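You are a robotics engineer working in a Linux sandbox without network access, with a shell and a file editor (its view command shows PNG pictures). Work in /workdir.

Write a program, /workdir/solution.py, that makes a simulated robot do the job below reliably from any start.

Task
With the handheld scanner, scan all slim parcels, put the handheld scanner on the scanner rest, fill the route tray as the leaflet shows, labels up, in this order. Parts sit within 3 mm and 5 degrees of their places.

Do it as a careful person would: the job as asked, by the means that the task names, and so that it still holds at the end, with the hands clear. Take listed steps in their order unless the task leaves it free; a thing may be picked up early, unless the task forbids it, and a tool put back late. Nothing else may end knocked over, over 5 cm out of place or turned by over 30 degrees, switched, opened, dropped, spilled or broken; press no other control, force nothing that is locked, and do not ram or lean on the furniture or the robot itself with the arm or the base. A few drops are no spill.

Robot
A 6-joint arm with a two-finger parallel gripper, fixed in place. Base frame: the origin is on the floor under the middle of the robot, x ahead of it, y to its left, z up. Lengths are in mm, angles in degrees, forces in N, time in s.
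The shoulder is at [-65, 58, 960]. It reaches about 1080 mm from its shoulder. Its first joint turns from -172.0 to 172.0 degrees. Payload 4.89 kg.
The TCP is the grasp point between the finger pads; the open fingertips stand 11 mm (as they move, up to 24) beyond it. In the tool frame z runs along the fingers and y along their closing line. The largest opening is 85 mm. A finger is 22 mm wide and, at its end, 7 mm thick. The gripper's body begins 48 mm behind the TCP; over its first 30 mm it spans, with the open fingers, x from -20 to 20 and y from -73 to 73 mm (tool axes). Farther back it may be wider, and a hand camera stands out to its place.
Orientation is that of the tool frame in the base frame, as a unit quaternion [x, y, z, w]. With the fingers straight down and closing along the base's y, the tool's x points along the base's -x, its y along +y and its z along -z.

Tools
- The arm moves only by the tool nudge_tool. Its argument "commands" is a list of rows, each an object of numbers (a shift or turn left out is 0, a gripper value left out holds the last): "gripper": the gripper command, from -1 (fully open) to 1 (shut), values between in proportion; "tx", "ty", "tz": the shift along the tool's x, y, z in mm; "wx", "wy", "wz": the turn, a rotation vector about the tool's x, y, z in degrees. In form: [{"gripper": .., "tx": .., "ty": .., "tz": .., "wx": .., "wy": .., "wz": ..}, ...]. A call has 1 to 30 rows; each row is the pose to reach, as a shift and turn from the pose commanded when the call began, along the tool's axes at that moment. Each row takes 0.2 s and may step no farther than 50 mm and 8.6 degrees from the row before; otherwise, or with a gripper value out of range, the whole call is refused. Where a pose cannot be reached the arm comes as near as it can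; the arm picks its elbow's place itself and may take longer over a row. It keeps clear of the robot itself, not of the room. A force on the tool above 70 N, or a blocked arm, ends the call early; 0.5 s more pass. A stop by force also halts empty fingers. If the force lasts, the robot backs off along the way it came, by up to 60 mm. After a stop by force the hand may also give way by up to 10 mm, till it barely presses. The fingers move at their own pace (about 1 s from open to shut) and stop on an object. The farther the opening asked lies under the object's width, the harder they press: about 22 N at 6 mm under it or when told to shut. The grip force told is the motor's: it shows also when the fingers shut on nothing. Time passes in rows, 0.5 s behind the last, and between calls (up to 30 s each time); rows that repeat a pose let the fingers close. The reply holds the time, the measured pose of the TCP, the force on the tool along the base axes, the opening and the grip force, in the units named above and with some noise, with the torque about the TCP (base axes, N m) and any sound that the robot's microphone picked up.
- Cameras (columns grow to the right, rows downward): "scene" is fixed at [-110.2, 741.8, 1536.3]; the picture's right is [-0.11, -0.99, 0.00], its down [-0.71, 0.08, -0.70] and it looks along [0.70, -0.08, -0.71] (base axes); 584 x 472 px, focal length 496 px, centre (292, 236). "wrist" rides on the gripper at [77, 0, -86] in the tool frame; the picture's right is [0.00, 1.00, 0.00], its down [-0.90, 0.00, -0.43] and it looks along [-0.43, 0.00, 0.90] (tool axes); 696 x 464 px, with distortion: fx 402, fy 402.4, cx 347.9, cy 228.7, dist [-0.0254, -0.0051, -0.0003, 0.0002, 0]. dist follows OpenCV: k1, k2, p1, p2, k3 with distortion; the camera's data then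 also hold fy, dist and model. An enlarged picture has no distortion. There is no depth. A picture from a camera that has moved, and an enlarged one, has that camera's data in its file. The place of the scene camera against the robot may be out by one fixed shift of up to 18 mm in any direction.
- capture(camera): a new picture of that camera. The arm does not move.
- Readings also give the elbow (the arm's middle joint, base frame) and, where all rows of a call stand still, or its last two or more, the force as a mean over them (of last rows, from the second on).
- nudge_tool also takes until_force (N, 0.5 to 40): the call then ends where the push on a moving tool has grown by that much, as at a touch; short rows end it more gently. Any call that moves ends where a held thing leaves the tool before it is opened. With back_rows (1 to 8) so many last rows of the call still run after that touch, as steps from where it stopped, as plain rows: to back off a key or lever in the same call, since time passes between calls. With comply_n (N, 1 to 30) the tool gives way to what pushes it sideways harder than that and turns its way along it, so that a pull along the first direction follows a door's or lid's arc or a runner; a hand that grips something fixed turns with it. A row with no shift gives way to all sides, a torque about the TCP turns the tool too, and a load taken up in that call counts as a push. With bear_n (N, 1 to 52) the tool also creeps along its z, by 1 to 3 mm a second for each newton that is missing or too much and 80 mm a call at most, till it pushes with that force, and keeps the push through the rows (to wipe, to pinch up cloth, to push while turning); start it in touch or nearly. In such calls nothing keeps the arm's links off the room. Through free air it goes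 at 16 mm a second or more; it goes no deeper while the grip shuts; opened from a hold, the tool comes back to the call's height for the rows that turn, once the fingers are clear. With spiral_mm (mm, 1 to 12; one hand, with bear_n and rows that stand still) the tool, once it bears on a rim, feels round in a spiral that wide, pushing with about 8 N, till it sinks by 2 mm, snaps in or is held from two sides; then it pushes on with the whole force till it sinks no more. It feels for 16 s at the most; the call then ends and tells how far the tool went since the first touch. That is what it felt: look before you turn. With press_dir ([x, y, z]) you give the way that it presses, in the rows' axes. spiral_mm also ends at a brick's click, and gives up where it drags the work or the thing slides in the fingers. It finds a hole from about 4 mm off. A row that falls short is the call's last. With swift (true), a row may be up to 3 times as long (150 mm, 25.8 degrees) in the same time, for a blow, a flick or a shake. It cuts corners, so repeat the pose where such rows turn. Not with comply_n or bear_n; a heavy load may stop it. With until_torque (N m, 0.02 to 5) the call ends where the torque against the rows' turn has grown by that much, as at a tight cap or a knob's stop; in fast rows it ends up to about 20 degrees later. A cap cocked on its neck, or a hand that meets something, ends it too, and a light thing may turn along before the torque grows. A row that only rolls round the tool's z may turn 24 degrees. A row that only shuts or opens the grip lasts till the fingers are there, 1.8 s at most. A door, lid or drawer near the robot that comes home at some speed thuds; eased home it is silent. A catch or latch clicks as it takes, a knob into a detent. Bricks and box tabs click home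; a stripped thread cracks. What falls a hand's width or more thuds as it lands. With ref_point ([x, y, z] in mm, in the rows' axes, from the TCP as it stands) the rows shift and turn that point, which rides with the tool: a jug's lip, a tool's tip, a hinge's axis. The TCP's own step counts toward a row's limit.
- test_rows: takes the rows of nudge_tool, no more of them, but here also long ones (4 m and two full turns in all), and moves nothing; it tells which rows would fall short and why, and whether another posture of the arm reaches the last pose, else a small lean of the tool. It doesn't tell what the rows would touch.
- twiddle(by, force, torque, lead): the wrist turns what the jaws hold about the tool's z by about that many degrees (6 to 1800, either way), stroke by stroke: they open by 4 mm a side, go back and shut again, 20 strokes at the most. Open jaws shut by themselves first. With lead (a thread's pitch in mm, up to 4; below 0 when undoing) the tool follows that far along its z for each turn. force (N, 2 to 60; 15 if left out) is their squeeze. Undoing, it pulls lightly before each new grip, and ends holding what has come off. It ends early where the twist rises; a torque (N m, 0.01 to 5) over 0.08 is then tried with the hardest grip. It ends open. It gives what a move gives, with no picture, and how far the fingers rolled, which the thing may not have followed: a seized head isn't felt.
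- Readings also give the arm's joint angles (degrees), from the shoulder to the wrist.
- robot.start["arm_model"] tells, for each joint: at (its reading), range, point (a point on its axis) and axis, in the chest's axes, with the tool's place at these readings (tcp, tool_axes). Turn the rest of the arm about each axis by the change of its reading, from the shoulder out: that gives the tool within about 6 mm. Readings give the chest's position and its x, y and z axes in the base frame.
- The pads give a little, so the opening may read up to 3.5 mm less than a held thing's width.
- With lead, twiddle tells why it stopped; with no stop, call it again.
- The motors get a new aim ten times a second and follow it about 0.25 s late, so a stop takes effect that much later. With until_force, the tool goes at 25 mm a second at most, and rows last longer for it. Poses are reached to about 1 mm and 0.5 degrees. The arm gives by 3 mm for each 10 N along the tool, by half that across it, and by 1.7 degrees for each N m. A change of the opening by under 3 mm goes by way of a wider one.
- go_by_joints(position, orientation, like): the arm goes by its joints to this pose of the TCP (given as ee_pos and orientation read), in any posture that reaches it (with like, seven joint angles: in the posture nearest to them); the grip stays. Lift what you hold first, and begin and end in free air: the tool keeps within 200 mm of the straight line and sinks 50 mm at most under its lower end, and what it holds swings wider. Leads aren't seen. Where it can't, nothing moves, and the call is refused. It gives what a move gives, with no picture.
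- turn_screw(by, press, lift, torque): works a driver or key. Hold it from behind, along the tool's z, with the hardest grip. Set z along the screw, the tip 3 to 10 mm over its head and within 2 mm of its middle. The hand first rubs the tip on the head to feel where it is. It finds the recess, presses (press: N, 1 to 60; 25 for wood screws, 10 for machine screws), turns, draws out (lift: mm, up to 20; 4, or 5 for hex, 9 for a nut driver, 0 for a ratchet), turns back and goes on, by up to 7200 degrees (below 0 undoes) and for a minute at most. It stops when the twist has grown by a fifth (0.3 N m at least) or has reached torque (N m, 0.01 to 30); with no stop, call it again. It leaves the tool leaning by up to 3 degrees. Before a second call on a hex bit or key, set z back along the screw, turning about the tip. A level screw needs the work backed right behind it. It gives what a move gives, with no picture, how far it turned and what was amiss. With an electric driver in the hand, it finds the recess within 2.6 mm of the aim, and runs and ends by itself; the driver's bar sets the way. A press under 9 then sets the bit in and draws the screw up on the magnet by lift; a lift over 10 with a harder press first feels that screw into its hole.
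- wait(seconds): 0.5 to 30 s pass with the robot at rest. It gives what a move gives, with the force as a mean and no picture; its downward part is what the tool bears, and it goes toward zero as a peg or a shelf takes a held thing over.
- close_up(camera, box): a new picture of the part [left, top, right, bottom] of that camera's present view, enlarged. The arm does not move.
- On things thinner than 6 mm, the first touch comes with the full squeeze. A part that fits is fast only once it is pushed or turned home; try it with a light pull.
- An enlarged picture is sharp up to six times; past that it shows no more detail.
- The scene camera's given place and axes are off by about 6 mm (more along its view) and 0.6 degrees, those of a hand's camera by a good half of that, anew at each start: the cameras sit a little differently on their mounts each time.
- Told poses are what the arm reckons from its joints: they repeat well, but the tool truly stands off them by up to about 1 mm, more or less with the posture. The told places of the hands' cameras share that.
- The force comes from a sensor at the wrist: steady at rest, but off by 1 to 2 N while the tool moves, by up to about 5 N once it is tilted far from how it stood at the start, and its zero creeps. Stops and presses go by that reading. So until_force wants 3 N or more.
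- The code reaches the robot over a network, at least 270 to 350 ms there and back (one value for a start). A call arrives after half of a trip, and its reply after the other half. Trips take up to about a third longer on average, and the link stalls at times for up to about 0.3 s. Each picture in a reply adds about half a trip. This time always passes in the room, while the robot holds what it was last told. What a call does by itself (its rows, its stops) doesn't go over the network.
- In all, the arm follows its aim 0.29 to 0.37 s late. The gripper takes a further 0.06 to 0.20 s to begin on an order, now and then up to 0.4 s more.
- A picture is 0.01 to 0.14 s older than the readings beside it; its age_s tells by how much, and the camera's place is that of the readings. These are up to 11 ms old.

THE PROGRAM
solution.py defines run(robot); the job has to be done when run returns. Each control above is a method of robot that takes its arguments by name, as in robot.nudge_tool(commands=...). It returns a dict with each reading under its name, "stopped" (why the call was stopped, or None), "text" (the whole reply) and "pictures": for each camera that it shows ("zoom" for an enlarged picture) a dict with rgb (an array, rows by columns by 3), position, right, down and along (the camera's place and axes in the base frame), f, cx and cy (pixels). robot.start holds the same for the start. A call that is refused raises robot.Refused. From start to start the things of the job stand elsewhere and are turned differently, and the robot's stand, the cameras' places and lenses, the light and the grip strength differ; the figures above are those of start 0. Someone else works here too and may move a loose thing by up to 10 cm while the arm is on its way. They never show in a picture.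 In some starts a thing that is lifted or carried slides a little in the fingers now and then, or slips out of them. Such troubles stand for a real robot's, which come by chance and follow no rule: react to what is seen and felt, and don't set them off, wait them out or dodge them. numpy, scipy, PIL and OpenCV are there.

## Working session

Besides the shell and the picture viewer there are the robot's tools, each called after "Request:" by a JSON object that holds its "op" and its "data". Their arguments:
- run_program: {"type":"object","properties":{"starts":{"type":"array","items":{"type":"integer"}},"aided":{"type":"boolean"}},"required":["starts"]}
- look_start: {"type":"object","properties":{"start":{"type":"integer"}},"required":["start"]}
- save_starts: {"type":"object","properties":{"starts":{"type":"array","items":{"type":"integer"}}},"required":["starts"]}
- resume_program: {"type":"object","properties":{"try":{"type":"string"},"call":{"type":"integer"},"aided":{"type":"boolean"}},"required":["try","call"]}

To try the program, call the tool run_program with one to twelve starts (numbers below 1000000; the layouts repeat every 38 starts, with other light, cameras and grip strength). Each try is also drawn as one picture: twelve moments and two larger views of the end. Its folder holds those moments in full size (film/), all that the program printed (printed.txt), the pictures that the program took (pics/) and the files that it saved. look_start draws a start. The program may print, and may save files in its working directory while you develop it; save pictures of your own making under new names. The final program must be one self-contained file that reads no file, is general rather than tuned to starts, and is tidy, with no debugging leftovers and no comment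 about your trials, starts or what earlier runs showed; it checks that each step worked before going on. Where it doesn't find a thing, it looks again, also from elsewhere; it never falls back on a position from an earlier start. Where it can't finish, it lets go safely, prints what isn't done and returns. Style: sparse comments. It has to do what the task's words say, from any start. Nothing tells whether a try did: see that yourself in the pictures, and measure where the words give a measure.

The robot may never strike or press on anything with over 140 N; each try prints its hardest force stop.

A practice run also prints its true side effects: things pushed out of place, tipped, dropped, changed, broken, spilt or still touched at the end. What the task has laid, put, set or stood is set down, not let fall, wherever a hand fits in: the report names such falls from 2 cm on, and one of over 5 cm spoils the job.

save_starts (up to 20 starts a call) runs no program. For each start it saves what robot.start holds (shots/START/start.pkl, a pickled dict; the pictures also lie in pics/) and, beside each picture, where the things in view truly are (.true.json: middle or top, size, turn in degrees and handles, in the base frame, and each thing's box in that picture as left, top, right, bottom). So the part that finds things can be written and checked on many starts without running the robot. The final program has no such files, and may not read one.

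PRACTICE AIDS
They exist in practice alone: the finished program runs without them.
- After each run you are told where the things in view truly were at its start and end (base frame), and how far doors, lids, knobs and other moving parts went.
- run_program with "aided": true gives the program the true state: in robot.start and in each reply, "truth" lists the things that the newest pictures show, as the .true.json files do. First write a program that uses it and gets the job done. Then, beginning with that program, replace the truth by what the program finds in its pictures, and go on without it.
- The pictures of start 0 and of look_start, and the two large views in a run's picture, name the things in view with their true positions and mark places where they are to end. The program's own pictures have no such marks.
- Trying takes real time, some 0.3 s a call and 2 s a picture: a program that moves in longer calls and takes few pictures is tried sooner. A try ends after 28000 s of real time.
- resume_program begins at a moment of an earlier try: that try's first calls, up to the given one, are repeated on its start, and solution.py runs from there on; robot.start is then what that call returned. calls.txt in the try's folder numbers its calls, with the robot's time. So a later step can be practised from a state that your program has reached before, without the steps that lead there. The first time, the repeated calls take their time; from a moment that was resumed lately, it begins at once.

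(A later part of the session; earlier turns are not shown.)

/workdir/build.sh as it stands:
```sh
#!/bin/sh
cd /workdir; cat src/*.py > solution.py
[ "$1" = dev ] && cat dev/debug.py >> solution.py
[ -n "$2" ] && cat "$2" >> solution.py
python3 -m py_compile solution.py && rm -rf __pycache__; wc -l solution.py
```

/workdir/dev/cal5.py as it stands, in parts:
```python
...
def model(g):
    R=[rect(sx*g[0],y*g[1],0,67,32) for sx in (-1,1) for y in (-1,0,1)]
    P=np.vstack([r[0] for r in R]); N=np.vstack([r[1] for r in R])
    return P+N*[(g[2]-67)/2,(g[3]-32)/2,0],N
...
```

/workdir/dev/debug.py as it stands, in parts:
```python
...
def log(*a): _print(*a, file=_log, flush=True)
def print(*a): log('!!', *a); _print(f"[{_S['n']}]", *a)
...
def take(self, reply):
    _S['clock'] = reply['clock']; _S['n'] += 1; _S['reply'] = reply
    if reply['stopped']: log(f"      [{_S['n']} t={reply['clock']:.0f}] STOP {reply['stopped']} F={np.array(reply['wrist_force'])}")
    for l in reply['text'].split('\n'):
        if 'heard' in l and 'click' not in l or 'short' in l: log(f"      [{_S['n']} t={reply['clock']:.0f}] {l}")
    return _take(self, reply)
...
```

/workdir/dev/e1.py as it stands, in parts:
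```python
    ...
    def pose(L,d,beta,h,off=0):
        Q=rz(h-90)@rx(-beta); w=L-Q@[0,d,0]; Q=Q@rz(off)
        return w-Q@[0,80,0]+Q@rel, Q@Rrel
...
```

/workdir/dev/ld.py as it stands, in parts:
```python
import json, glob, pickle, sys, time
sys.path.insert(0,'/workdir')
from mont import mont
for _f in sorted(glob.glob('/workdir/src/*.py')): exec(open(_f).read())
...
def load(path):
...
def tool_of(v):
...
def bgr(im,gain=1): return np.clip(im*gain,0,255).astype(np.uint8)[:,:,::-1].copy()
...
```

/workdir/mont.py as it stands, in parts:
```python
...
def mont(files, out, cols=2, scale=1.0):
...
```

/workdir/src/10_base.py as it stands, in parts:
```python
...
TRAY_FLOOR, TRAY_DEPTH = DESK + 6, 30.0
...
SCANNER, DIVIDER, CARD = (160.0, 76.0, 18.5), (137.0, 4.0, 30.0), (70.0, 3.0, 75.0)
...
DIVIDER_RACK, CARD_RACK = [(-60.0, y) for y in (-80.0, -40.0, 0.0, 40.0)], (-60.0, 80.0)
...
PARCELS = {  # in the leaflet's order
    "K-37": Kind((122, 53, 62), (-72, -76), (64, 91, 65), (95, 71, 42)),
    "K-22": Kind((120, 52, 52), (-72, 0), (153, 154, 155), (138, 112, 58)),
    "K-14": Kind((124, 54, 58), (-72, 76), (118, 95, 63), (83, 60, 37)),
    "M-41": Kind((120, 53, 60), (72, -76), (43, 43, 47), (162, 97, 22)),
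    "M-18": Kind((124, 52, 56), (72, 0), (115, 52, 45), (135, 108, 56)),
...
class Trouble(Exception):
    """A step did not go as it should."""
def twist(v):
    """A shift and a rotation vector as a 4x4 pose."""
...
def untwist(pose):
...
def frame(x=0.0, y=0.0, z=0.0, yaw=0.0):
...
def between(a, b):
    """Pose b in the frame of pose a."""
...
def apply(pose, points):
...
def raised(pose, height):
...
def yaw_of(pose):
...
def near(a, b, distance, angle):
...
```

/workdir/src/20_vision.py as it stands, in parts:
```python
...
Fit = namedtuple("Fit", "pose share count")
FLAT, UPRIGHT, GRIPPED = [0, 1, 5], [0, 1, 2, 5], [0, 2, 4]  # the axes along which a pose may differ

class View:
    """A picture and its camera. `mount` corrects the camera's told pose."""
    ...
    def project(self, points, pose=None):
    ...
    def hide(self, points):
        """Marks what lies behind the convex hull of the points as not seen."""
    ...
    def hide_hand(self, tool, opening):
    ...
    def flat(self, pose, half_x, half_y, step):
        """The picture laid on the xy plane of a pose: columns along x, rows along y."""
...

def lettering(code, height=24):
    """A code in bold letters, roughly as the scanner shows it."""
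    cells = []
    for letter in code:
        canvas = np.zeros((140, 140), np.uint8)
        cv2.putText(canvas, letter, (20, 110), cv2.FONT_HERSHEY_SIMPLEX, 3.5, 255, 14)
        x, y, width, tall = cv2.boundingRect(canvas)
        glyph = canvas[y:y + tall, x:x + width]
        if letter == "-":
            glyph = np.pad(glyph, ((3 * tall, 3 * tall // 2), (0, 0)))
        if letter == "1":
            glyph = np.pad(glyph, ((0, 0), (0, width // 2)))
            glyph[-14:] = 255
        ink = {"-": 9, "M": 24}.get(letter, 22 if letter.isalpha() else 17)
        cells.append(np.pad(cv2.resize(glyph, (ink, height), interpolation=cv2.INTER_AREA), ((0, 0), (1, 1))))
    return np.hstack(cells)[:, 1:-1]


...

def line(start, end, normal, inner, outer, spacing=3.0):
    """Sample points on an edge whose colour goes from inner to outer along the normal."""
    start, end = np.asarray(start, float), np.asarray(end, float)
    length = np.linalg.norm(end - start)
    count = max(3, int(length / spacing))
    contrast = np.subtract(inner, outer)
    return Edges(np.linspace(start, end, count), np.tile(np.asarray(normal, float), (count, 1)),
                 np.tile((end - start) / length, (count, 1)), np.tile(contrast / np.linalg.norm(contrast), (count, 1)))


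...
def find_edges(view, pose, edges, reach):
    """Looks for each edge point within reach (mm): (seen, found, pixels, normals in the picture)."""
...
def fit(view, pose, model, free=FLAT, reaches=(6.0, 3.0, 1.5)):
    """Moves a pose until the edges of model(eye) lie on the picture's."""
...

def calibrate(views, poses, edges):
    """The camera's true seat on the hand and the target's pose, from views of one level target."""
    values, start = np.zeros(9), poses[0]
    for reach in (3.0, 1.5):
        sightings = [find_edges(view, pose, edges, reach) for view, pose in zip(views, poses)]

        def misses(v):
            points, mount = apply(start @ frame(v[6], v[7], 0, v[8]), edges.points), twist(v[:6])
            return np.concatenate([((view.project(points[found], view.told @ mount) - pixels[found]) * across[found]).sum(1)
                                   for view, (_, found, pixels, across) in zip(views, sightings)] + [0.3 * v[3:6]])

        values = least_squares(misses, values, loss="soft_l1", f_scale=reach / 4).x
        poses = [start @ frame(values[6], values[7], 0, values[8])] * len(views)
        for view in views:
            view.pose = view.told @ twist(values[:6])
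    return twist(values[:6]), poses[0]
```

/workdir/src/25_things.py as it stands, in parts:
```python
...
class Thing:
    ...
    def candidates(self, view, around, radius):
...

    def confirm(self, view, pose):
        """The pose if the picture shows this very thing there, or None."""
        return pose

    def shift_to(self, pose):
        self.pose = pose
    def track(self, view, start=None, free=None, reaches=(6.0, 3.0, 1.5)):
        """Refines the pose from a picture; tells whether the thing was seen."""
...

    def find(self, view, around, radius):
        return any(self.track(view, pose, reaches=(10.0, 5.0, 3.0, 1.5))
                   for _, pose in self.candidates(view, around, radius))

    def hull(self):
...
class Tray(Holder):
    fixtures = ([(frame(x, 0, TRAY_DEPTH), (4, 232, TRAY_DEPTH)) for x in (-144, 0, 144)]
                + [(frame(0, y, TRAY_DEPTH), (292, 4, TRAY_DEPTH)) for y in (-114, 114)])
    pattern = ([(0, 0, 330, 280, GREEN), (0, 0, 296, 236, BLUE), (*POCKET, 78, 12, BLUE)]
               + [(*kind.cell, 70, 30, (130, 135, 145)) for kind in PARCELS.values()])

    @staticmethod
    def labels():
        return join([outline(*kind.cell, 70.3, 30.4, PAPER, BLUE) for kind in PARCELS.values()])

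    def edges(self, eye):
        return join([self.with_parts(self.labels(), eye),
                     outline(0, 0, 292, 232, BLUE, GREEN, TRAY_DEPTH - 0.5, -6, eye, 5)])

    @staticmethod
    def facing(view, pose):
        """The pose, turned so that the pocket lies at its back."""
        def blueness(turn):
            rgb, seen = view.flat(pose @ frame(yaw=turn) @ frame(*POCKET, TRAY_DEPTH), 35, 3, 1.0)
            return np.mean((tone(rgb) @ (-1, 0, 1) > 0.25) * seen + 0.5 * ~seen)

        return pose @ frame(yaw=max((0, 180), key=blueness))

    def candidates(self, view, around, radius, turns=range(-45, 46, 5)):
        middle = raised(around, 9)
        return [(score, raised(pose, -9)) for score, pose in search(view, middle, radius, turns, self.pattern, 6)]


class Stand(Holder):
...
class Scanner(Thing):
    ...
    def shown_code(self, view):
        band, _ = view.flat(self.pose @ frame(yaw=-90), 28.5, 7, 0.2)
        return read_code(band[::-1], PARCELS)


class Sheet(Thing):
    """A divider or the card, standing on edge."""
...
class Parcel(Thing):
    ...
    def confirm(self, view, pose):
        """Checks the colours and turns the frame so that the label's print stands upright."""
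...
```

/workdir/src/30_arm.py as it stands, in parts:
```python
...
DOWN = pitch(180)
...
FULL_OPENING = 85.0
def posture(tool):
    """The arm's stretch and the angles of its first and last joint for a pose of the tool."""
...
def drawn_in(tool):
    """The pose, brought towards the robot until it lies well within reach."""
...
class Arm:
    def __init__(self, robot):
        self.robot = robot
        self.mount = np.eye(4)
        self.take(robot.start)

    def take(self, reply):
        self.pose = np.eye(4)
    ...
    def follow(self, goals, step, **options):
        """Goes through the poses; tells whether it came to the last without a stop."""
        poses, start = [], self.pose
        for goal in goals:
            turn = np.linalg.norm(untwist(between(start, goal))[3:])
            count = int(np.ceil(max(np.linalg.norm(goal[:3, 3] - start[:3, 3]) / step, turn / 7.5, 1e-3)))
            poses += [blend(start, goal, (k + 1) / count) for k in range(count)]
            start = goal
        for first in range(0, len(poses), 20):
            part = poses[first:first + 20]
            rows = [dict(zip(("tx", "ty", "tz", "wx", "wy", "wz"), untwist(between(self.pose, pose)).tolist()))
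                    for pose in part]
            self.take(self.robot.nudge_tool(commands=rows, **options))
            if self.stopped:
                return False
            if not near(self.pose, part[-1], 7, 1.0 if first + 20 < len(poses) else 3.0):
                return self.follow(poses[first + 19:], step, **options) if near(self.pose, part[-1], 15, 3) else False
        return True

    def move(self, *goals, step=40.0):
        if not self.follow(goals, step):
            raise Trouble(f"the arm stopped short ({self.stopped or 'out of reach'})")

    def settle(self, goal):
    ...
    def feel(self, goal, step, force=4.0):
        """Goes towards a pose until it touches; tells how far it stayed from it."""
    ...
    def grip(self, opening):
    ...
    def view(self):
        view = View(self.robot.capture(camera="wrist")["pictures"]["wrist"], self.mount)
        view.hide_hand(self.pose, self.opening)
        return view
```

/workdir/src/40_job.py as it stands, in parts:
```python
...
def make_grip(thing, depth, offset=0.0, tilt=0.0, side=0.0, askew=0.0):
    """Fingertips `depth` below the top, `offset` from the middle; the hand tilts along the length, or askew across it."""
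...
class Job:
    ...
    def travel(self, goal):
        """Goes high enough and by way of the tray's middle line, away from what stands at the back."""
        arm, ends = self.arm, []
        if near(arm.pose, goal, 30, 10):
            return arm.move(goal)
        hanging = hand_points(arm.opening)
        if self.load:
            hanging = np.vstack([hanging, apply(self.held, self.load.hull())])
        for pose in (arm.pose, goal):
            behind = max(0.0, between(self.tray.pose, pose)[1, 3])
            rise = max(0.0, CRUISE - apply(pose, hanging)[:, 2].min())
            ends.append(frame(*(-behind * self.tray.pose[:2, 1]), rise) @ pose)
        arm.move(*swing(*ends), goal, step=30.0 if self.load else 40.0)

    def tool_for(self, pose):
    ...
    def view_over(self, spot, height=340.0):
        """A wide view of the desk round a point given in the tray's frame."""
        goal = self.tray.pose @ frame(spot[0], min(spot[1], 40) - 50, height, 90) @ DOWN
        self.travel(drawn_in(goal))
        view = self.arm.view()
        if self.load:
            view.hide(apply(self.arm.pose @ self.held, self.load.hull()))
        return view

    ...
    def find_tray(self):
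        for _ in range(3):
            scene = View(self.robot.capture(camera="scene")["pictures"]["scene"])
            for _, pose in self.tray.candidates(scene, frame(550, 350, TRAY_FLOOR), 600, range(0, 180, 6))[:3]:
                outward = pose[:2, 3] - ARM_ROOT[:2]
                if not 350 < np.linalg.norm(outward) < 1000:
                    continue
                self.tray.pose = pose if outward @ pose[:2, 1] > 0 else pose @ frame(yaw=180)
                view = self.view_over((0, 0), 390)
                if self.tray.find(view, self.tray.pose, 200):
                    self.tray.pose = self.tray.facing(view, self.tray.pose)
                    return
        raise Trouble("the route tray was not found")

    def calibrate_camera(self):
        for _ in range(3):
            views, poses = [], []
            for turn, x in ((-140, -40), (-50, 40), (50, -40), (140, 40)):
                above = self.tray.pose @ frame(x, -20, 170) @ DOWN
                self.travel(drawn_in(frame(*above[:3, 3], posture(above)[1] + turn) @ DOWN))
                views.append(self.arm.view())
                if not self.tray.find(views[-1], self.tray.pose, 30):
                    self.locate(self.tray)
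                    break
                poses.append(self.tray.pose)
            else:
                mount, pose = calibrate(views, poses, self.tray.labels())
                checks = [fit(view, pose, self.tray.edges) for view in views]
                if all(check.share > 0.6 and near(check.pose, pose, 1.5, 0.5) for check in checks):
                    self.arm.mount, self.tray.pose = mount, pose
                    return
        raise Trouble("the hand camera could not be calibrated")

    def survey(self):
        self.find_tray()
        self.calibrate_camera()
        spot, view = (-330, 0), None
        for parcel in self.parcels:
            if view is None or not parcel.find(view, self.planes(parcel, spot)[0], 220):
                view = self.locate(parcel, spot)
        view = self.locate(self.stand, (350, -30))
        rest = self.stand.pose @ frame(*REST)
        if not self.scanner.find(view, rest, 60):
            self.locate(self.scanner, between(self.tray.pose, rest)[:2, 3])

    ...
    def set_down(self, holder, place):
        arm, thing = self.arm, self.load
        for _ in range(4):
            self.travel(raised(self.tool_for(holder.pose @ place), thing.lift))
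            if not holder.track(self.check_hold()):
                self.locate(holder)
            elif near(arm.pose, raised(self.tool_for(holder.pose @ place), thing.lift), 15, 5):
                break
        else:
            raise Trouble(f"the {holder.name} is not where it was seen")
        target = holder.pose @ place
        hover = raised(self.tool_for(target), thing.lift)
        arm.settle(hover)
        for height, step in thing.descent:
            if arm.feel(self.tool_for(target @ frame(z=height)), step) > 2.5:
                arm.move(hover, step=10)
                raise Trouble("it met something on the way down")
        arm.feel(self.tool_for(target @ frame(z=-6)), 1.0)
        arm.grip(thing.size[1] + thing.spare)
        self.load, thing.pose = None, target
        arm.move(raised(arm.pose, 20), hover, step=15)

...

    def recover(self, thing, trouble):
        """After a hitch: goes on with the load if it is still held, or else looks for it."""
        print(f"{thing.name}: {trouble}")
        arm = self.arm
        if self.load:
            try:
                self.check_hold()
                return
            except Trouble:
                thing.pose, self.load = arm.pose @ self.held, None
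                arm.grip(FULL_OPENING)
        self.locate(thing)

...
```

View /workdir/tmp/a.png

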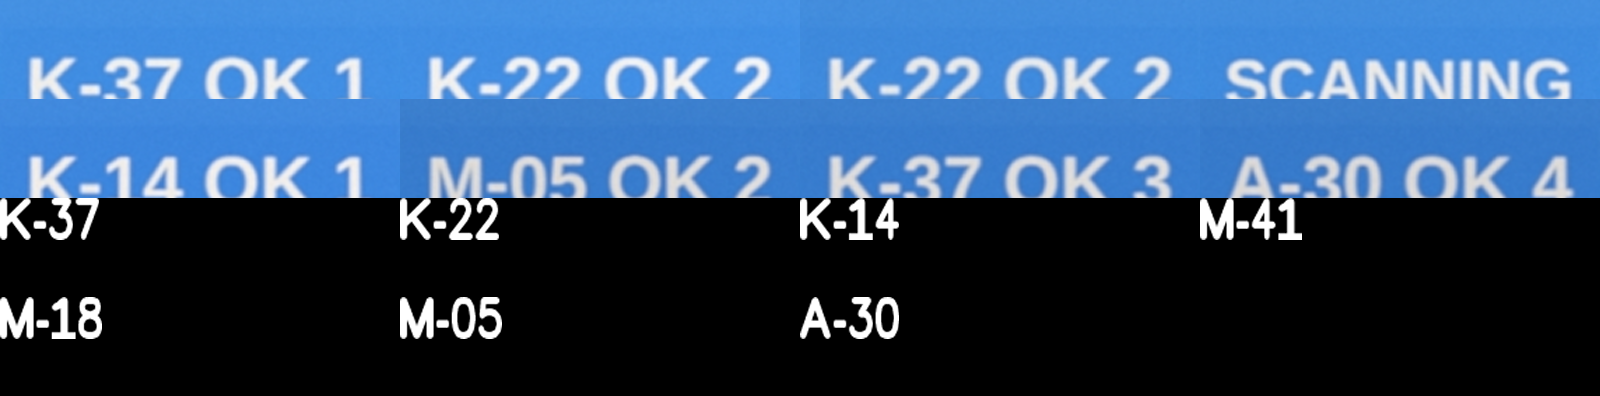

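```bash
cd /workdir; python3 - <<'E'
s=open('src/20_vision.py').read()
a=s.index('def lettering'); b=s.index('def line(')
s=s[:a]+'''def lettering(code):
    """A code in bold letters as the scanner shows it, at five pixels to the millimetre."""
    cells = []
    for letter in code:
        canvas = np.zeros((140, 140), np.uint8)
        cv2.putText(canvas, letter, (20, 110), cv2.FONT_HERSHEY_SIMPLEX, 3.5, 255, 14)
        x, y, width, height = cv2.boundingRect(canvas)
        glyph = canvas[y:y + height, x:x + width]
        if letter == "-":
            glyph = np.pad(glyph, ((3 * height, 3 * height // 2), (0, 0)))
        if letter == "1":
            glyph = np.pad(glyph, ((0, 0), (0, width // 2)))
            glyph[-14:] = 255
        ink, left, right = {"-": (12, 2, 1), "M": (32, 3, 3)}.get(letter, (30, 3, 0) if letter.isalpha() else (22, 2, 1))
        cells.append(np.pad(cv2.resize(glyph, (ink, 32), interpolation=cv2.INTER_AREA), ((3, 3), (left, right))))
    return np.float32(np.hstack(cells))


def read_code(band, codes):
    """Which of the codes stands in a picture of white text on blue, or None."""
    text = cv2.GaussianBlur(band[..., 0], (0, 0), 1.5)
    scores = {code: cv2.matchTemplate(text, cv2.GaussianBlur(lettering(code), (0, 0), 2.0), cv2.TM_CCOEFF_NORMED).max()
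              for code in codes}
    best = max(scores, key=scores.get)
    return best if scores[best] > 0.75 else None


'''+s[b:]
s=s.replace("GRIPPED = [0, 1, 5], [0, 1, 2, 5], [0, 2, 4]","GRIPPED = [0, 1, 5], [0, 1, 2, 5], [0, 1, 2, 4, 5]")
open('src/20_vision.py','w').write(s)
s=open('src/25_things.py').read()
s=s.replace("self.pose @ frame(yaw=-90), 28.5, 7, 0.2)","self.pose @ frame(-4.5, 14, 0, -90), 14.5, 7, 0.2)")
open('src/25_things.py','w').write(s)
E
cat > dev/ocr.py <<'E'
exec(open('dev/ld.py').read())
M=twist([ 2.81,-0.43,-1.51,0.18,0.26,0.18])
sc=Scanner('s',SCANNER)
for D,ks in (('runs/014_start5/pics/',(63,89,160,59,66)),('runs/011_start5/pics/',(23,44,74,100,115,21))):
  for k in ks:
    v=View(load(D+f'{k:03d}_wrist.png'),M); tool=tool_of(v); v.hide_hand(tool,75)
    p0=tool@np.linalg.inv(make_grip(sc,16,19,35,180).holding)
    sc.pose=fit(v,p0,sc.edges,[0,1,2,4,5],(10,5,3,1.5)).pose
    band,_=v.flat(sc.pose@frame(-4.5,14,0,-90),14.5,7,0.2); text=cv2.GaussianBlur(band[::-1,:,0],(0,0),1.5)
    print(k,sc.shown_code(v),{c:round(float(cv2.matchTemplate(text, cv2.GaussianBlur(lettering(c), (0, 0), 2.0), cv2.TM_CCOEFF_NORMED).max()),2) for c in PARCELS})
E
python3 dev/ocr.py
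```

```text
63 None {'K-37': 0.47, 'K-22': 0.48, 'K-14': 0.37, 'M-41': 0.3, 'M-18': 0.35, 'M-05': 0.37}
89 None {'K-37': 0.5, 'K-22': 0.56, 'K-14': 0.45, 'M-41': 0.33, 'M-18': 0.36, 'M-05': 0.4}
160 None {'K-37': 0.5, 'K-22': 0.57, 'K-14': 0.46, 'M-41': 0.33, 'M-18': 0.37, 'M-05': 0.4}
59 None {'K-37': 0.46, 'K-22': 0.38, 'K-14': 0.38, 'M-41': 0.36, 'M-18': 0.32, 'M-05': 0.25}
66 None {'K-37': 0.33, 'K-22': 0.25, 'K-14': 0.36, 'M-41': 0.32, 'M-18': 0.23, 'M-05': 0.23}
23 None {'K-37': 0.65, 'K-22': 0.55, 'K-14': 0.49, 'M-41': 0.44, 'M-18': 0.45, 'M-05': 0.32}
44 None {'K-37': 0.4, 'K-22': 0.43, 'K-14': 0.37, 'M-41': 0.56, 'M-18': 0.59, 'M-05': 0.65}
74 None {'K-37': 0.65, 'K-22': 0.55, 'K-14': 0.49, 'M-41': 0.43, 'M-18': 0.45, 'M-05': 0.33}
100 None {'K-37': 0.47, 'K-22': 0.49, 'K-14': 0.37, 'M-41': 0.3, 'M-18': 0.35, 'M-05': 0.36}
115 None {'K-37': 0.48, 'K-22': 0.47, 'K-14': 0.4, 'M-41': 0.29, 'M-18': 0.39, 'M-05': 0.34}
21 None {'K-37': 0.46, 'K-22': 0.38, 'K-14': 0.37, 'M-41': 0.36, 'M-18': 0.32, 'M-05': 0.25}
```

```bash
cd /workdir; for st in 0.225 0.235 0.245; do sed -i "s/frame(-4.5, 14, 0, -90), 14.5, 7, 0.[0-9]*)/frame(-4.5, 14, 0, -90), 14.5, 7, $st)/" src/25_things.py; sed -i "s/14.5,7,0.[0-9]*)/14.5,7,$st)/" dev/ocr.py; python3 dev/ocr.py | sed -n '1,2p;4p;6,7p;10p'; echo; done
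```

```text
63 K-37 {'K-37': 0.91, 'K-22': 0.82, 'K-14': 0.62, 'M-41': 0.45, 'M-18': 0.46, 'M-05': 0.42}
89 K-22 {'K-37': 0.75, 'K-22': 0.94, 'K-14': 0.61, 'M-41': 0.4, 'M-18': 0.48, 'M-05': 0.4}
59 None {'K-37': 0.42, 'K-22': 0.35, 'K-14': 0.46, 'M-41': 0.48, 'M-18': 0.39, 'M-05': 0.42}
23 K-14 {'K-37': 0.65, 'K-22': 0.68, 'K-14': 0.88, 'M-41': 0.43, 'M-18': 0.62, 'M-05': 0.36}
44 M-05 {'K-37': 0.47, 'K-22': 0.51, 'K-14': 0.44, 'M-41': 0.65, 'M-18': 0.71, 'M-05': 0.93}
115 None {'K-37': 0.55, 'K-22': 0.58, 'K-14': 0.48, 'M-41': 0.34, 'M-18': 0.48, 'M-05': 0.47}

63 K-37 {'K-37': 0.89, 'K-22': 0.81, 'K-14': 0.69, 'M-41': 0.46, 'M-18': 0.47, 'M-05': 0.42}
89 K-22 {'K-37': 0.74, 'K-22': 0.93, 'K-14': 0.67, 'M-41': 0.42, 'M-18': 0.49, 'M-05': 0.41}
59 None {'K-37': 0.35, 'K-22': 0.28, 'K-14': 0.43, 'M-41': 0.49, 'M-18': 0.43, 'M-05': 0.45}
23 K-14 {'K-37': 0.64, 'K-22': 0.68, 'K-14': 0.93, 'M-41': 0.43, 'M-18': 0.6, 'M-05': 0.37}
44 M-05 {'K-37': 0.5, 'K-22': 0.52, 'K-14': 0.46, 'M-41': 0.68, 'M-18': 0.67, 'M-05': 0.83}
115 None {'K-37': 0.55, 'K-22': 0.56, 'K-14': 0.51, 'M-41': 0.36, 'M-18': 0.48, 'M-05': 0.49}

63 K-37 {'K-37': 0.77, 'K-22': 0.71, 'K-14': 0.7, 'M-41': 0.46, 'M-18': 0.47, 'M-05': 0.42}
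89 K-22 {'K-37': 0.66, 'K-22': 0.81, 'K-14': 0.67, 'M-41': 0.43, 'M-18': 0.49, 'M-05': 0.41}
59 None {'K-37': 0.29, 'K-22': 0.25, 'K-14': 0.36, 'M-41': 0.46, 'M-18': 0.45, 'M-05': 0.45}
23 K-14 {'K-37': 0.58, 'K-22': 0.63, 'K-14': 0.88, 'M-41': 0.45, 'M-18': 0.57, 'M-05': 0.38}
44 None {'K-37': 0.5, 'K-22': 0.51, 'K-14': 0.47, 'M-41': 0.64, 'M-18': 0.59, 'M-05': 0.67}
115 None {'K-37': 0.51, 'K-22': 0.5, 'K-14': 0.5, 'M-41': 0.39, 'M-18': 0.49, 'M-05': 0.5}
```

```bash
cd /workdir; sed -i "s/frame(-4.5, 14, 0, -90), 14.5, 7, 0.[0-9]*)/frame(-4.5, 14, 0, -90), 14.5, 7, 0.225)/" src/25_things.py; python3 - <<'E'
s=open('src/20_vision.py').read()
s=s.replace('''    scores = {code: cv2.matchTemplate(text, cv2.GaussianBlur(lettering(code), (0, 0), 2.0), cv2.TM_CCOEFF_NORMED).max()
              for code in codes}
    best = max(scores, key=scores.get)
    return best if scores[best] > 0.75 else None
''','''
    def score(code):
        letters = cv2.GaussianBlur(lettering(code), (0, 0), 2.0)
        return max(cv2.matchTemplate(text, cv2.resize(letters, None, fx=size, fy=size), cv2.TM_CCOEFF_NORMED).max()
                   for size in (0.94, 0.97, 1.0, 1.03, 1.06))

    best = max(codes, key=score)
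    return best if score(best) > 0.78 else None
''').replace('as the scanner shows it, at five pixels to the millimetre.','as the scanner shows it.')
open('src/20_vision.py','w').write(s)
s=open('src/30_arm.py').read()
s=s.replace('''        self.take(robot.start)
''','''        self.take(robot.start)
        self.tool_from_camera = between(View(robot.start["pictures"]["wrist"]).told, self.pose)
''')
s=s.replace('''        view.hide_hand(self.pose, self.opening)
''','''        self.pose = view.told @ self.tool_from_camera
        view.hide_hand(self.pose, self.opening)
''')
a=s.index('        for first in range(0, len(poses), 20):'); b=s.index('    def move(')
s=s[:a]+'''        for first in range(0, len(poses), 20):
            part = poses[first:first + 20]
            rows = [dict(zip(("tx", "ty", "tz", "wx", "wy", "wz"), untwist(between(self.pose, pose)).tolist()))
                    for pose in part + [part[-1]] * 2]
            self.take(self.robot.nudge_tool(commands=rows, **options))
            if self.stopped or not near(self.pose, part[-1], 15, 3):
                return False
        return True

'''+s[b:]
s=s.replace("turn / 7.5","turn / 7")
open('src/30_arm.py','w').write(s)
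s=open('src/40_job.py').read()
s=s.replace("step=30.0 if self.load else 40.0","step=30.0")
s=s.replace('''        arm.feel(self.tool_for(target @ frame(z=-6)), 1.0)
''','''        below = self.tool_for(target @ frame(z=-6))
        if arm.feel(below, 1.0) > 6.5:
            arm.feel(below, 1.0, 9.0)
''')
s=s.replace('''                thing.pose, self.load = arm.pose @ self.held, None
                arm.grip(FULL_OPENING)
''','''                if arm.opening > thing.size[1] - 6 and not isinstance(thing, Sheet):
                    self.put_back()
                thing.pose, self.load = arm.pose @ self.held, None
                arm.grip(FULL_OPENING)
''')
s=s.replace('''    def recover(self, thing, trouble):''','''    def put_back(self):
        """Lowers the load where it was taken from, however it hangs in the fingers."""
        arm, hover = self.arm, raised(self.origin, self.load.lift)
        self.travel(hover)
        arm.settle(hover)
        arm.feel(raised(self.origin, -2), 2.0, 8.0)
        arm.grip(self.load.size[1] + self.load.spare)
        arm.move(hover, step=15)

    def recover(self, thing, trouble):''')
open('src/40_job.py','w').write(s)
s=open('src/30_arm.py').read()
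s=s.replace("def move(self, *goals, step=40.0)","def move(self, *goals, step=30.0)")
open('src/30_arm.py','w').write(s)
s=open('dev/debug.py').read()
s=s.replace("STOP {reply['stopped']}","STOP {reply['stopped'][:52]}").replace("n=-1","n=-2")
open('dev/debug.py','w').write(s)
E
sed -i "s/14.5,7,0.[0-9]*)/14.5,7,0.225)/" dev/ocr.py; python3 dev/ocr.py | cut -c1-10 | tr '\n' ' '; ./build.sh dev
```

```text
63 K-37 {' 89 K-22 {' 160 K-22 { 59 None {' 66 None {' 23 K-14 {' 44 M-05 {' 74 K-14 {' 100 K-37 { 115 None { 21 None {' 1023 solution.py
```

Request:
{"op": "run_program", "data": {"starts": [2], "aided": true}}

```text
start 2: the program ran to its end; ended at 35 s after 21 calls; force stops 0; side effects: none; picture: runs/015_start2/film.png
truly, at the start (base frame, mm): handheld scanner middle [889.0, 64.0, 820.0], turned -47.0 degrees; scanner rest top [889.0, 64.0, 810.0], turned -47.0 degrees; slim parcel middle [386.0, 566.0, 783.0], turned -46.0 degrees; slim parcel middle [415.0, 794.0, 780.0], turned -51.0 degrees; slim parcel middle [450.0, 623.0, 785.0], turned 129.0 degrees; slim parcel middle [285.0, 681.0, 781.0], turned -52.0 degrees; slim parcel middle [515.0, 680.0, 782.0], turned -47.0 degrees; slim parcel middle [350.0, 737.0, 784.0], turned 134.0 degrees; white divider middle [740.0, 130.0, 774.0], turned -47.0 degrees; white divider middle [769.0, 158.0, 774.0], turned -47.0 degrees; white divider middle [798.0, 185.0, 774.0], turned -47.0 degrees; white divider middle [827.0, 213.0, 774.0], turned -47.0 degrees; orange route card middle [856.0, 240.0, 796.0], turned -47.0 degrees; grey inbound tray middle [400.0, 680.0, 756.0], turned -49.0 degrees
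truly, at the end (base frame, mm): handheld scanner middle [889.0, 64.0, 820.0], turned -47.0 degrees; scanner rest top [889.0, 64.0, 810.0], turned -47.0 degrees; slim parcel middle [386.0, 566.0, 783.0], turned -46.0 degrees; slim parcel middle [415.0, 794.0, 780.0], turned -51.0 degrees; slim parcel middle [450.0, 623.0, 785.0], turned 129.0 degrees; slim parcel middle [285.0, 681.0, 781.0], turned -52.0 degrees; slim parcel middle [515.0, 680.0, 782.0], turned -47.0 degrees; slim parcel middle [350.0, 737.0, 784.0], turned 134.0 degrees; white divider middle [740.0, 130.0, 774.0], turned -47.0 degrees; white divider middle [769.0, 158.0, 774.0], turned -47.0 degrees; white divider middle [798.0, 185.0, 774.0], turned -47.0 degrees; white divider middle [827.0, 213.0, 774.0], turned -47.0 degrees; orange route card middle [856.0, 240.0, 796.0], turned -47.0 degrees; blue route tray middle [630.0, 441.0, 768.0], turned -49.0 degrees
[21] Stopped: the route tray was not found. Not done: find the things; scan the parcels; put the scanner on its rest; insert the dividers; insert the route card; put the parcels in the tray.
```

```bash
cd /workdir; head -12 runs/015_start2/log.txt; D=runs/015_start2/pics; python3 mont.py tmp/a.png 3 0.7 $D/001_scene.png $(ls $D/*wrist.png | sed -n 2,3p)
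```

```text
    [3] track route tray FAIL d=[ 1.9  -1.17  0.    0.   -0.   -0.35] share=0.43 n=235 at [631.1  428.54 756.   -48.35]
    [3] track route tray FAIL d=[ 2.49  2.63  0.    0.   -0.   -0.36] share=0.45 n=249 at [687.83 478.82 756.   -48.36]
    [3] track route tray FAIL d=[-2.35 -1.27  0.    0.   -0.   -0.52] share=0.21 n=114 at [704.46 346.92 756.   -48.52]
    [3] track route tray FAIL d=[ 1.21 -4.48  0.    0.   -0.   -0.58] share=0.47 n=197 at [574.67 378.66 756.   -48.58]
    [3] track route tray FAIL d=[ 1.56  1.42  0.    0.   -0.   -0.97] share=0.29 n=158 at [536.45 537.55 756.   -48.97]
    [3] track route tray FAIL d=[1.97 0.01 0.   0.   0.   0.47] share=0.11 n=60 at [650.65 455.4  756.   -22.53]
    [5] track route tray FAIL d=[ 2.06 -0.6   0.    0.   -0.   -0.54] share=0.57 n=237 at [631.64 428.81 756.   -48.54]
    [5] track route tray FAIL d=[ 2.79  3.41  0.    0.   -0.   -0.53] share=0.40 n=221 at [688.61 479.12 756.   -48.53]
    [5] track route tray FAIL d=[ 1.57 -2.82  0.    0.   -0.   -0.41] share=0.25 n=74 at [585.07 387.54 756.   -48.41]
    [5] track route tray FAIL d=[-2.26 -0.25  0.    0.   -0.    0.89] share=0.23 n=96 at [705.29 347.54 756.   -47.11]
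    [5] track route tray FAIL d=[0.96 0.96 0.   0.   0.   0.22] share=0.10 n=50 at [652.54 461.33 756.   -22.78]
    [5] track route tray FAIL d=[-1.01 -2.04  0.    0.   -0.    1.29] share=0.31 n=129 at [532.16 537.14 756.   -46.71]
```

View /workdir/tmp/a.png

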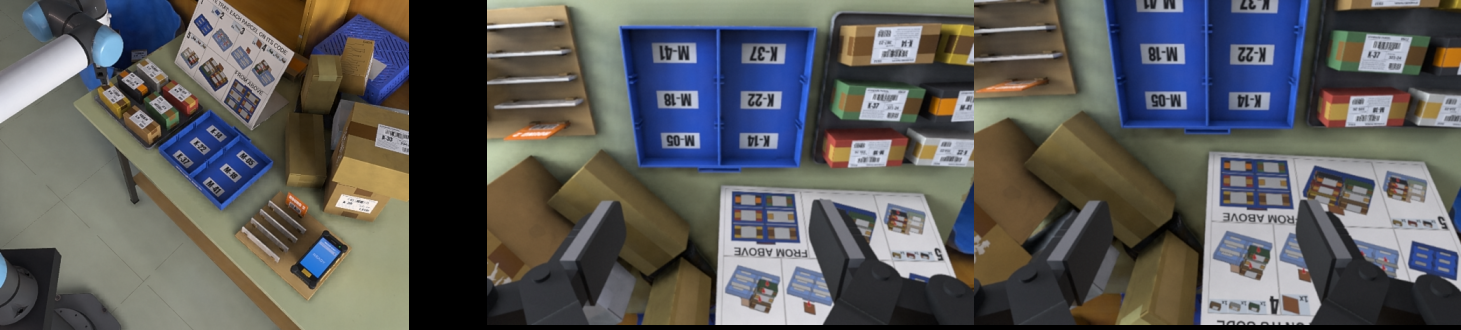

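```bash
cd /workdir; python3 - <<'E'
s=open('src/20_vision.py').read()
s=s.replace("FLAT, UPRIGHT, GRIPPED = [0, 1, 5], [0, 1, 2, 5], [0, 1, 2, 4, 5]  # the axes along which a pose may differ","FLAT, UPRIGHT, GRIPPED, FREE = [0, 1, 5], [0, 1, 2, 5], [0, 1, 2, 4, 5], [0, 1, 2, 3, 4, 5]  # axes that a fit may move")
s=s.replace('''def calibrate(views, poses, edges):
    """The camera's true seat on the hand and the target's pose, from views of one level target."""
    values, start = np.zeros(9), poses[0]
''','''def calibrate(views, start, edges):
    """The camera's true seat on the hand and the target's pose, from views of one level target."""
    values = np.zeros(9)
    poses = [fit(view, start, lambda eye: edges, FREE, (22.0, 10.0, 5.0, 3.0)).pose for view in views]
''')
open('src/20_vision.py','w').write(s)
s=open('src/25_things.py').read()
s=s.replace('''    def find(self, view, around, radius):
        return any(self.track(view, pose, reaches=(10.0, 5.0, 3.0, 1.5))
''','''    def find(self, view, around, radius, free=None):
        return any(self.track(view, pose, free, (10.0, 5.0, 3.0, 1.5))
''')
s=s.replace('''    @staticmethod
    def labels():''','''    def confirm(self, view, pose):
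        return frame(*pose[:2, 3], TRAY_FLOOR, yaw_of(pose))

    @staticmethod
    def labels():''')
open('src/25_things.py','w').write(s)
s=open('src/40_job.py').read()
s=s.replace("self.tray.find(view, self.tray.pose, 200)","self.tray.find(view, self.tray.pose, 200, FREE)")
a=s.index('    def calibrate_camera'); b=s.index('    def survey')
s=s[:a]+'''    def calibrate_camera(self):
        """Finds the tray and, from four views of it, how the camera really sits on the hand."""
        for _ in range(3):
            self.find_tray()
            views, poses = [], []
            for turn, x in ((-140, -40), (-50, 40), (50, -40), (140, 40)):
                above = self.tray.pose @ frame(x, -20, 170) @ DOWN
                self.travel(drawn_in(frame(*above[:3, 3], posture(above)[1] + turn) @ DOWN))
                views.append(self.arm.view())
                start = next((pose for _, pose in self.tray.candidates(views[-1], self.tray.pose, 30)), self.tray.pose)
                poses.append(fit(views[-1], start, self.tray.edges, FREE, (10.0, 5.0, 3.0)).pose)
            mount, pose = calibrate(views, poses, self.tray.pose, self.tray.labels())
            checks = [fit(view, pose, self.tray.edges) for view in views]
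            if all(check.share > 0.6 and near(check.pose, pose, 1.5, 0.5) for check in checks):
                self.arm.mount, self.tray.pose = mount, pose
                return
        raise Trouble("the hand camera could not be calibrated")

'''+s[b:]
s=s.replace('''        self.find_tray()
        self.calibrate_camera()
''','''        self.calibrate_camera()
''')
s=s.replace('''spot[0], min(spot[1], 40) - 50, height, 90)''','''spot[0], min(spot[1], 40) - height / 4, height, 90)''')
open('src/40_job.py','w').write(s)
s=open('src/20_vision.py').read()
s=s.replace("def calibrate(views, start, edges):","def calibrate(views, poses, start, edges):").replace('''    poses = [fit(view, start, lambda eye: edges, FREE, (22.0, 10.0, 5.0, 3.0)).pose for view in views]
''','')
open('src/20_vision.py','w').write(s)
E
./build.sh dev
```

```text
1024 solution.py
```

Request:
{"op": "run_program", "data": {"starts": [2], "aided": true}}

```text
start 2: the program ran to its end; ended at 629 s after 291 calls; force stops 0; side effects: none; picture: runs/016_start2/film.png
truly, at the start (base frame, mm): handheld scanner middle [889.0, 64.0, 820.0], turned -47.0 degrees; scanner rest top [889.0, 64.0, 810.0], turned -47.0 degrees; slim parcel middle [386.0, 566.0, 783.0], turned -46.0 degrees; slim parcel middle [415.0, 794.0, 780.0], turned -51.0 degrees; slim parcel middle [450.0, 623.0, 785.0], turned 129.0 degrees; slim parcel middle [285.0, 681.0, 781.0], turned -52.0 degrees; slim parcel middle [515.0, 680.0, 782.0], turned -47.0 degrees; slim parcel middle [350.0, 737.0, 784.0], turned 134.0 degrees; white divider middle [740.0, 130.0, 774.0], turned -47.0 degrees; white divider middle [769.0, 158.0, 774.0], turned -47.0 degrees; white divider middle [798.0, 185.0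, 774.0], turned -47.0 degrees; white divider middle [827.0, 213.0, 774.0], turned -47.0 degrees; orange route card middle [856.0, 240.0, 796.0], turned -47.0 degrees; grey inbound tray middle [400.0, 680.0, 756.0], turned -49.0 degrees
truly, at the end (base frame, mm): handheld scanner middle [888.0, 62.0, 820.0], turned -47.0 degrees; scanner rest top [889.0, 64.0, 810.0], turned -47.0 degrees; slim parcel middle [386.0, 566.0, 783.0], turned -46.0 degrees; slim parcel middle [415.0, 794.0, 780.0], turned -51.0 degrees; slim parcel middle [450.0, 623.0, 785.0], turned 129.0 degrees; slim parcel middle [285.0, 681.0, 781.0], turned -52.0 degrees; slim parcel middle [515.0, 680.0, 782.0], turned -47.0 degrees; slim parcel middle [350.0, 737.0, 784.0], turned 134.0 degrees; white divider middle [739.0, 130.0, 774.0], turned -46.0 degrees; white divider middle [769.0, 158.0, 774.0], turned -47.0 degrees; white divider middle [798.0, 185.0, 774.0], turned -47.0 degrees; white divider middle [827.0, 213.0, 774.0], turned -47.0 degrees; orange route card middle [856.0, 240.0, 796.0], turned -47.0 degrees; front scan key middle [845.0, 22.0, 829.0], slid to -0.0 (shut 0.0, open 1.0); left scan key middle [871.0, 98.0, 820.0], slid to -0.0 (shut 0.0, open 1.0); wooden parts stand middle [839.0, 141.0, 780.0], turned -47.0 degrees
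truly, parts that move: front scan key slides from 0 (shut) to 1 (open) mm: -0 at the start, -0 to -0 on the way, -0 at the end; left scan key slides from 0 (shut) to 1 (open) mm: -0 at the start, -0 to 1.2 on the way, -0 at the end; right scan key slides from 0 (shut) to 1 (open) mm: -0 at the start, -0 to 1.2 on the way, -0 at the end; scanner power key slides from 0 (shut) to 1 (open) mm: -0 at the start, -0 to -0 on the way, -0 at the end
[199] divider 1: it has slipped
[223] divider 1: it is not where it was seen
[245] divider 1: it is not where it was seen
[267] divider 1: it is not where it was seen
[289] divider 1: it is not where it was seen
[291] Stopped: the divider 1 could not be put in its place. Not done: insert the dividers; insert the route card; put the parcels in the tray.
```

```bash
cd /workdir; L=runs/016_start2/log.txt; grep -E "calibrate|aim_at|sits" $L; awk -F'[][ ]+' '$2>=160 && $2<=204' $L | cut -c1-160;  ls runs/016_start2/pics | grep png | tr '\n' ' ' | cut -c600-1200
```

```text
  [13 t=32] calibrate_camera: [ 5.3   1.38 -6.63 -0.17  0.46  0.3 ] tray [625.14 437.73 756.   -48.55]
  [38 t=85] sits: scanner True [-0.93 -0.08  0.39  0.    0.   -0.07]
  [52 t=116] aim_at: K-37 -> K-37
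  [74 t=159] aim_at: K-22 -> K-22
  [96 t=203] aim_at: K-14 -> K-14
  [117 t=245] aim_at: M-41 -> M-41
  [139 t=288] aim_at: M-18 -> M-18
  [161 t=332] aim_at: M-05 -> M-05
  [189 t=393] sits: scanner True [-0.96 -1.28  0.    0.    0.    0.01]
    [161] track scanner ok d=[ 0.11 -0.01 -0.17  0.   -0.05 -0.01] share=1.00 n=68 at [361.47 591.01 975.1  131.52]
  [161 t=332] aim_at: M-05 -> M-05
    [163] track scanner ok d=[ 0.31  0.   -0.31  0.   -0.03 -0.01] share=1.00 n=69 at [672.3  383.04 823.09  48.13]
    [163] track route tray ok d=[-0.13 -0.07  0.    0.   -0.    0.01] share=0.71 n=100 at [624.95 438.14 756.   -48.61]
    [166] feel step 5.0 left [-0.46  0.42  0.23] F=[ 0.3 -1.1 -0.8] w=75.2
      [167 t=348] STOP stopped in row 9: the force on the tool changed by a F=[-0.1 -0.8 -1.1]
    [167] feel step 1.0 left [ 0.24 -0.18  5.43] F=[-0.1 -0.8 -1.1] w=75.2
  [169 t=352] choose: scanner grip [-15.     0.    -1.59] z [ 0.  0. -1.] x -1.0 place [ 90.  -17.   69.5   0.    0.   90. ]
    [173] track scanner ok d=[ 1.25 -1.49  0.42  0.    0.   -0.28] share=0.98 n=116 at [674.51 384.08 774.92  48.11]
    [176] feel step 5.0 left [-0.09 -0.51  0.37] F=[-0.2 -0.6  0.5] w=85.1
    [177] track scanner ok d=[ 0.38 -0.02 -0.14  0.    0.    0.01] share=0.94 n=88 at [674.78 384.35 774.78  48.12]
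    [178] shut w=73.9 f=24.6
    [180] track scanner ok d=[ 1.19 -0.73 -0.38 -0.   -0.07 -0.06] share=0.93 n=80 at [675.63 384.09 824.16  48.07]
    [182] track scanner ok d=[ 0.04  0.   -0.07 -0.    0.03 -0.  ] share=0.93 n=80 at [889.3   66.07 877.86  43.51]
    [182] track stand ok d=[ 0.65  0.1   0.    0.   -0.   -0.02] share=0.77 n=262 at [839.74 141.43 759.   -46.45]
    [185] feel step 5.0 left [ 0.5  -0.35 -0.28] F=[ 0.  -0.2 -1.1] w=73.9
      [186 t=389] STOP stopped in row 8: the force on the tool changed by a F=[-1.1 -0.8 -1. ]
    [186] feel step 1.0 left [ 0.   -0.15  6.32] F=[-1.1 -0.8 -1. ] w=73.9
    [189] track scanner ok d=[-1.22 -0.47  0.    0.    0.    0.03] share=0.86 n=101 at [888.86  63.31 828.5   43.58]
    [189] track stand ok d=[-0.82 -0.3   0.    0.   -0.    0.02] share=0.77 n=265 at [838.96 141.82 759.   -46.43]
  [189 t=393] sits: scanner True [-0.96 -1.28  0.    0.    0.    0.01]
  [189 t=393] choose: divider 1 grip [ 8.36  0.   11.73] z [-0.34  0.   -0.94] x -0.9 place [-72.  38.  30.   0.   0.   0.]
    [192] track stand ok d=[ 0.32  0.24  0.    0.   -0.   -0.06] share=0.69 n=299 at [839.36 141.76 759.   -46.49]
    [192] track divider 1 ok d=[-0.11  0.03  0.    0.   -0.    0.02] share=0.87 n=82 at [739.98 130.29 789.   -46.46]
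    [195] feel step 5.0 left [ 0.06 -0.03  0.47] F=[ 0.4 -0.2  0.7] w=15.2
    [196] track divider 1 ok d=[ 0.18  0.04  0.    0.   -0.   -0.01] share=0.70 n=62 at [740.13 130.18 789.   -46.48]
    [197] shut w=4.0 f=21.4
    [199] track divider 1 FAIL d=[ 0.33  0.   -0.   -0.   -0.    0.  ] share=0.54 n=21 at [739.9  129.98 833.29 -46.33]
    [200] track divider 1 FAIL d=[ 0.32  0.    0.    0.   -0.   -0.  ] share=0.54 n=21 at [739.89 129.89 833.3  -46.34]
    [203] track stand ok d=[-0.49 -0.02  0.    0.    0.   -2.88] share=0.89 n=567 at [839.   142.09 759.   -46.49]
  [203 t=420] choose: divider 1 grip [ 8.36  0.   11.73] z [-0.34  0.   -0.94] x -0.9 place [-72.  38.  30.   0.   0.   0.]
ng 196_wrist.png 198_wrist.png 209_wrist.png 213_wrist.png 217_wrist.png 219_wrist.png 227_wrist.png 230_wrist.png 234_wrist.png 237_wrist.png 238_wrist.png 242_wrist.png 245_wrist.png 247_wrist.png 251_wrist.png 253_wrist.png 256_wrist.png 258_wrist.png 262_wrist.png 264_wrist.png 266_wrist.png 269_wrist.png 271_wrist.png 275_wrist.png 277_wrist.png 280_wrist.png 282_wrist.png 286_wrist.png 288_wrist.png 290_wrist.png 293_wrist.png 295_wrist.png 299_wrist.png 301_wrist.png 304_wrist.png 306_wrist.png 309_wrist.png 312_wrist.png 314_wrist.png 317_wrist.png 319_wrist.png 322_wrist.png 324_wrist.
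```

```bash
cd /workdir; cat >> dev/ld.py <<'E'
def pic(run,call):
    "the picture file taken by a call"
    D=glob.glob(f'/workdir/runs/{run:03d}_*')[0]
    caps=[int(l.split()[0]) for l in open(D+'/calls.txt') if 'capture' in l or 'close_up' in l]
    fs=sorted(f for f in glob.glob(D+'/pics/*.png') if not f.split('/')[-1].startswith('000'))
    fs.sort(key=lambda f:int(f.split('/')[-1].split('_')[0]))
    return fs[caps.index(call)]
def mount_of(run):
    import re
    l=[l for l in open(glob.glob(f'/workdir/runs/{run:03d}_*')[0]+'/log.txt') if 'calibrate_camera' in l][0]
    return twist([float(x) for x in re.findall(r': \[(.*?)\]',l)[0].split()])
def view_of(run,call,w=None):
    v=View(load(pic(run,call)),mount_of(run))
    if w is not None: v.hide_hand(tool_of(v),w)
    return v
def marks(v,pose,model,reach=1.5,s=1,gain=1):
    e=model(between(pose,v.pose)[:3,3]); seen,found,px,ac=find_edges(v,pose,e,reach)
    u=v.project(apply(pose,e.points)); r=np.abs(((u-px)*ac).sum(1))
    im=bgr(v.rgb,gain); im[v.clear==0]=im[v.clear==0]*0.6; im=cv2.resize(im,None,fx=s,fy=s,interpolation=cv2.INTER_CUBIC)
    for a,se,fo,rr in zip(u,seen,found,r):
        if se: cv2.circle(im,tuple(np.round((a+.5)*s-.5).astype(int)),1,(0,255,0) if fo and rr<.8 else (0,255,255) if fo else (0,0,255),-1)
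    return im
E
cat > dev/t.py <<'E'
exec(open('dev/ld.py').read())
st=Stand('s'); sc=Scanner('sc',SCANNER)
dv=[Sheet('d',DIVIDER,(.3,.3,.9)) for _ in range(4)]
for d,p in zip(dv,DIVIDER_RACK): st.parts[d]=frame(*p,30)
cd=Sheet('c',CARD,(.75,-.6,-.2)); st.parts[cd]=frame(*CARD_RACK,75)
ims=[]
v=view_of(16,182,74); v.hide(apply(frame(889.3,66.07,877.86,43.51),sc.hull())); ims.append(marks(v,frame(839.74,141.43,759,-46.45),st.edges))
v=view_of(16,189,85); v.hide(apply(frame(888.86,63.31,828.5,43.58),sc.hull())); ims.append(marks(v,frame(838.96,141.82,759,-46.43),st.edges))
v=view_of(16,192,15); ims.append(marks(v,frame(739.98,130.29,789,-46.46),dv[0].edges))
v=view_of(16,199,4); ims.append(marks(v,frame(739.9,129.98,833.29,-46.33),dv[0].edges))
mont(ims,'tmp/a.png',2,1.1)
E
python3 dev/t.py
```

```text
(no output)
```

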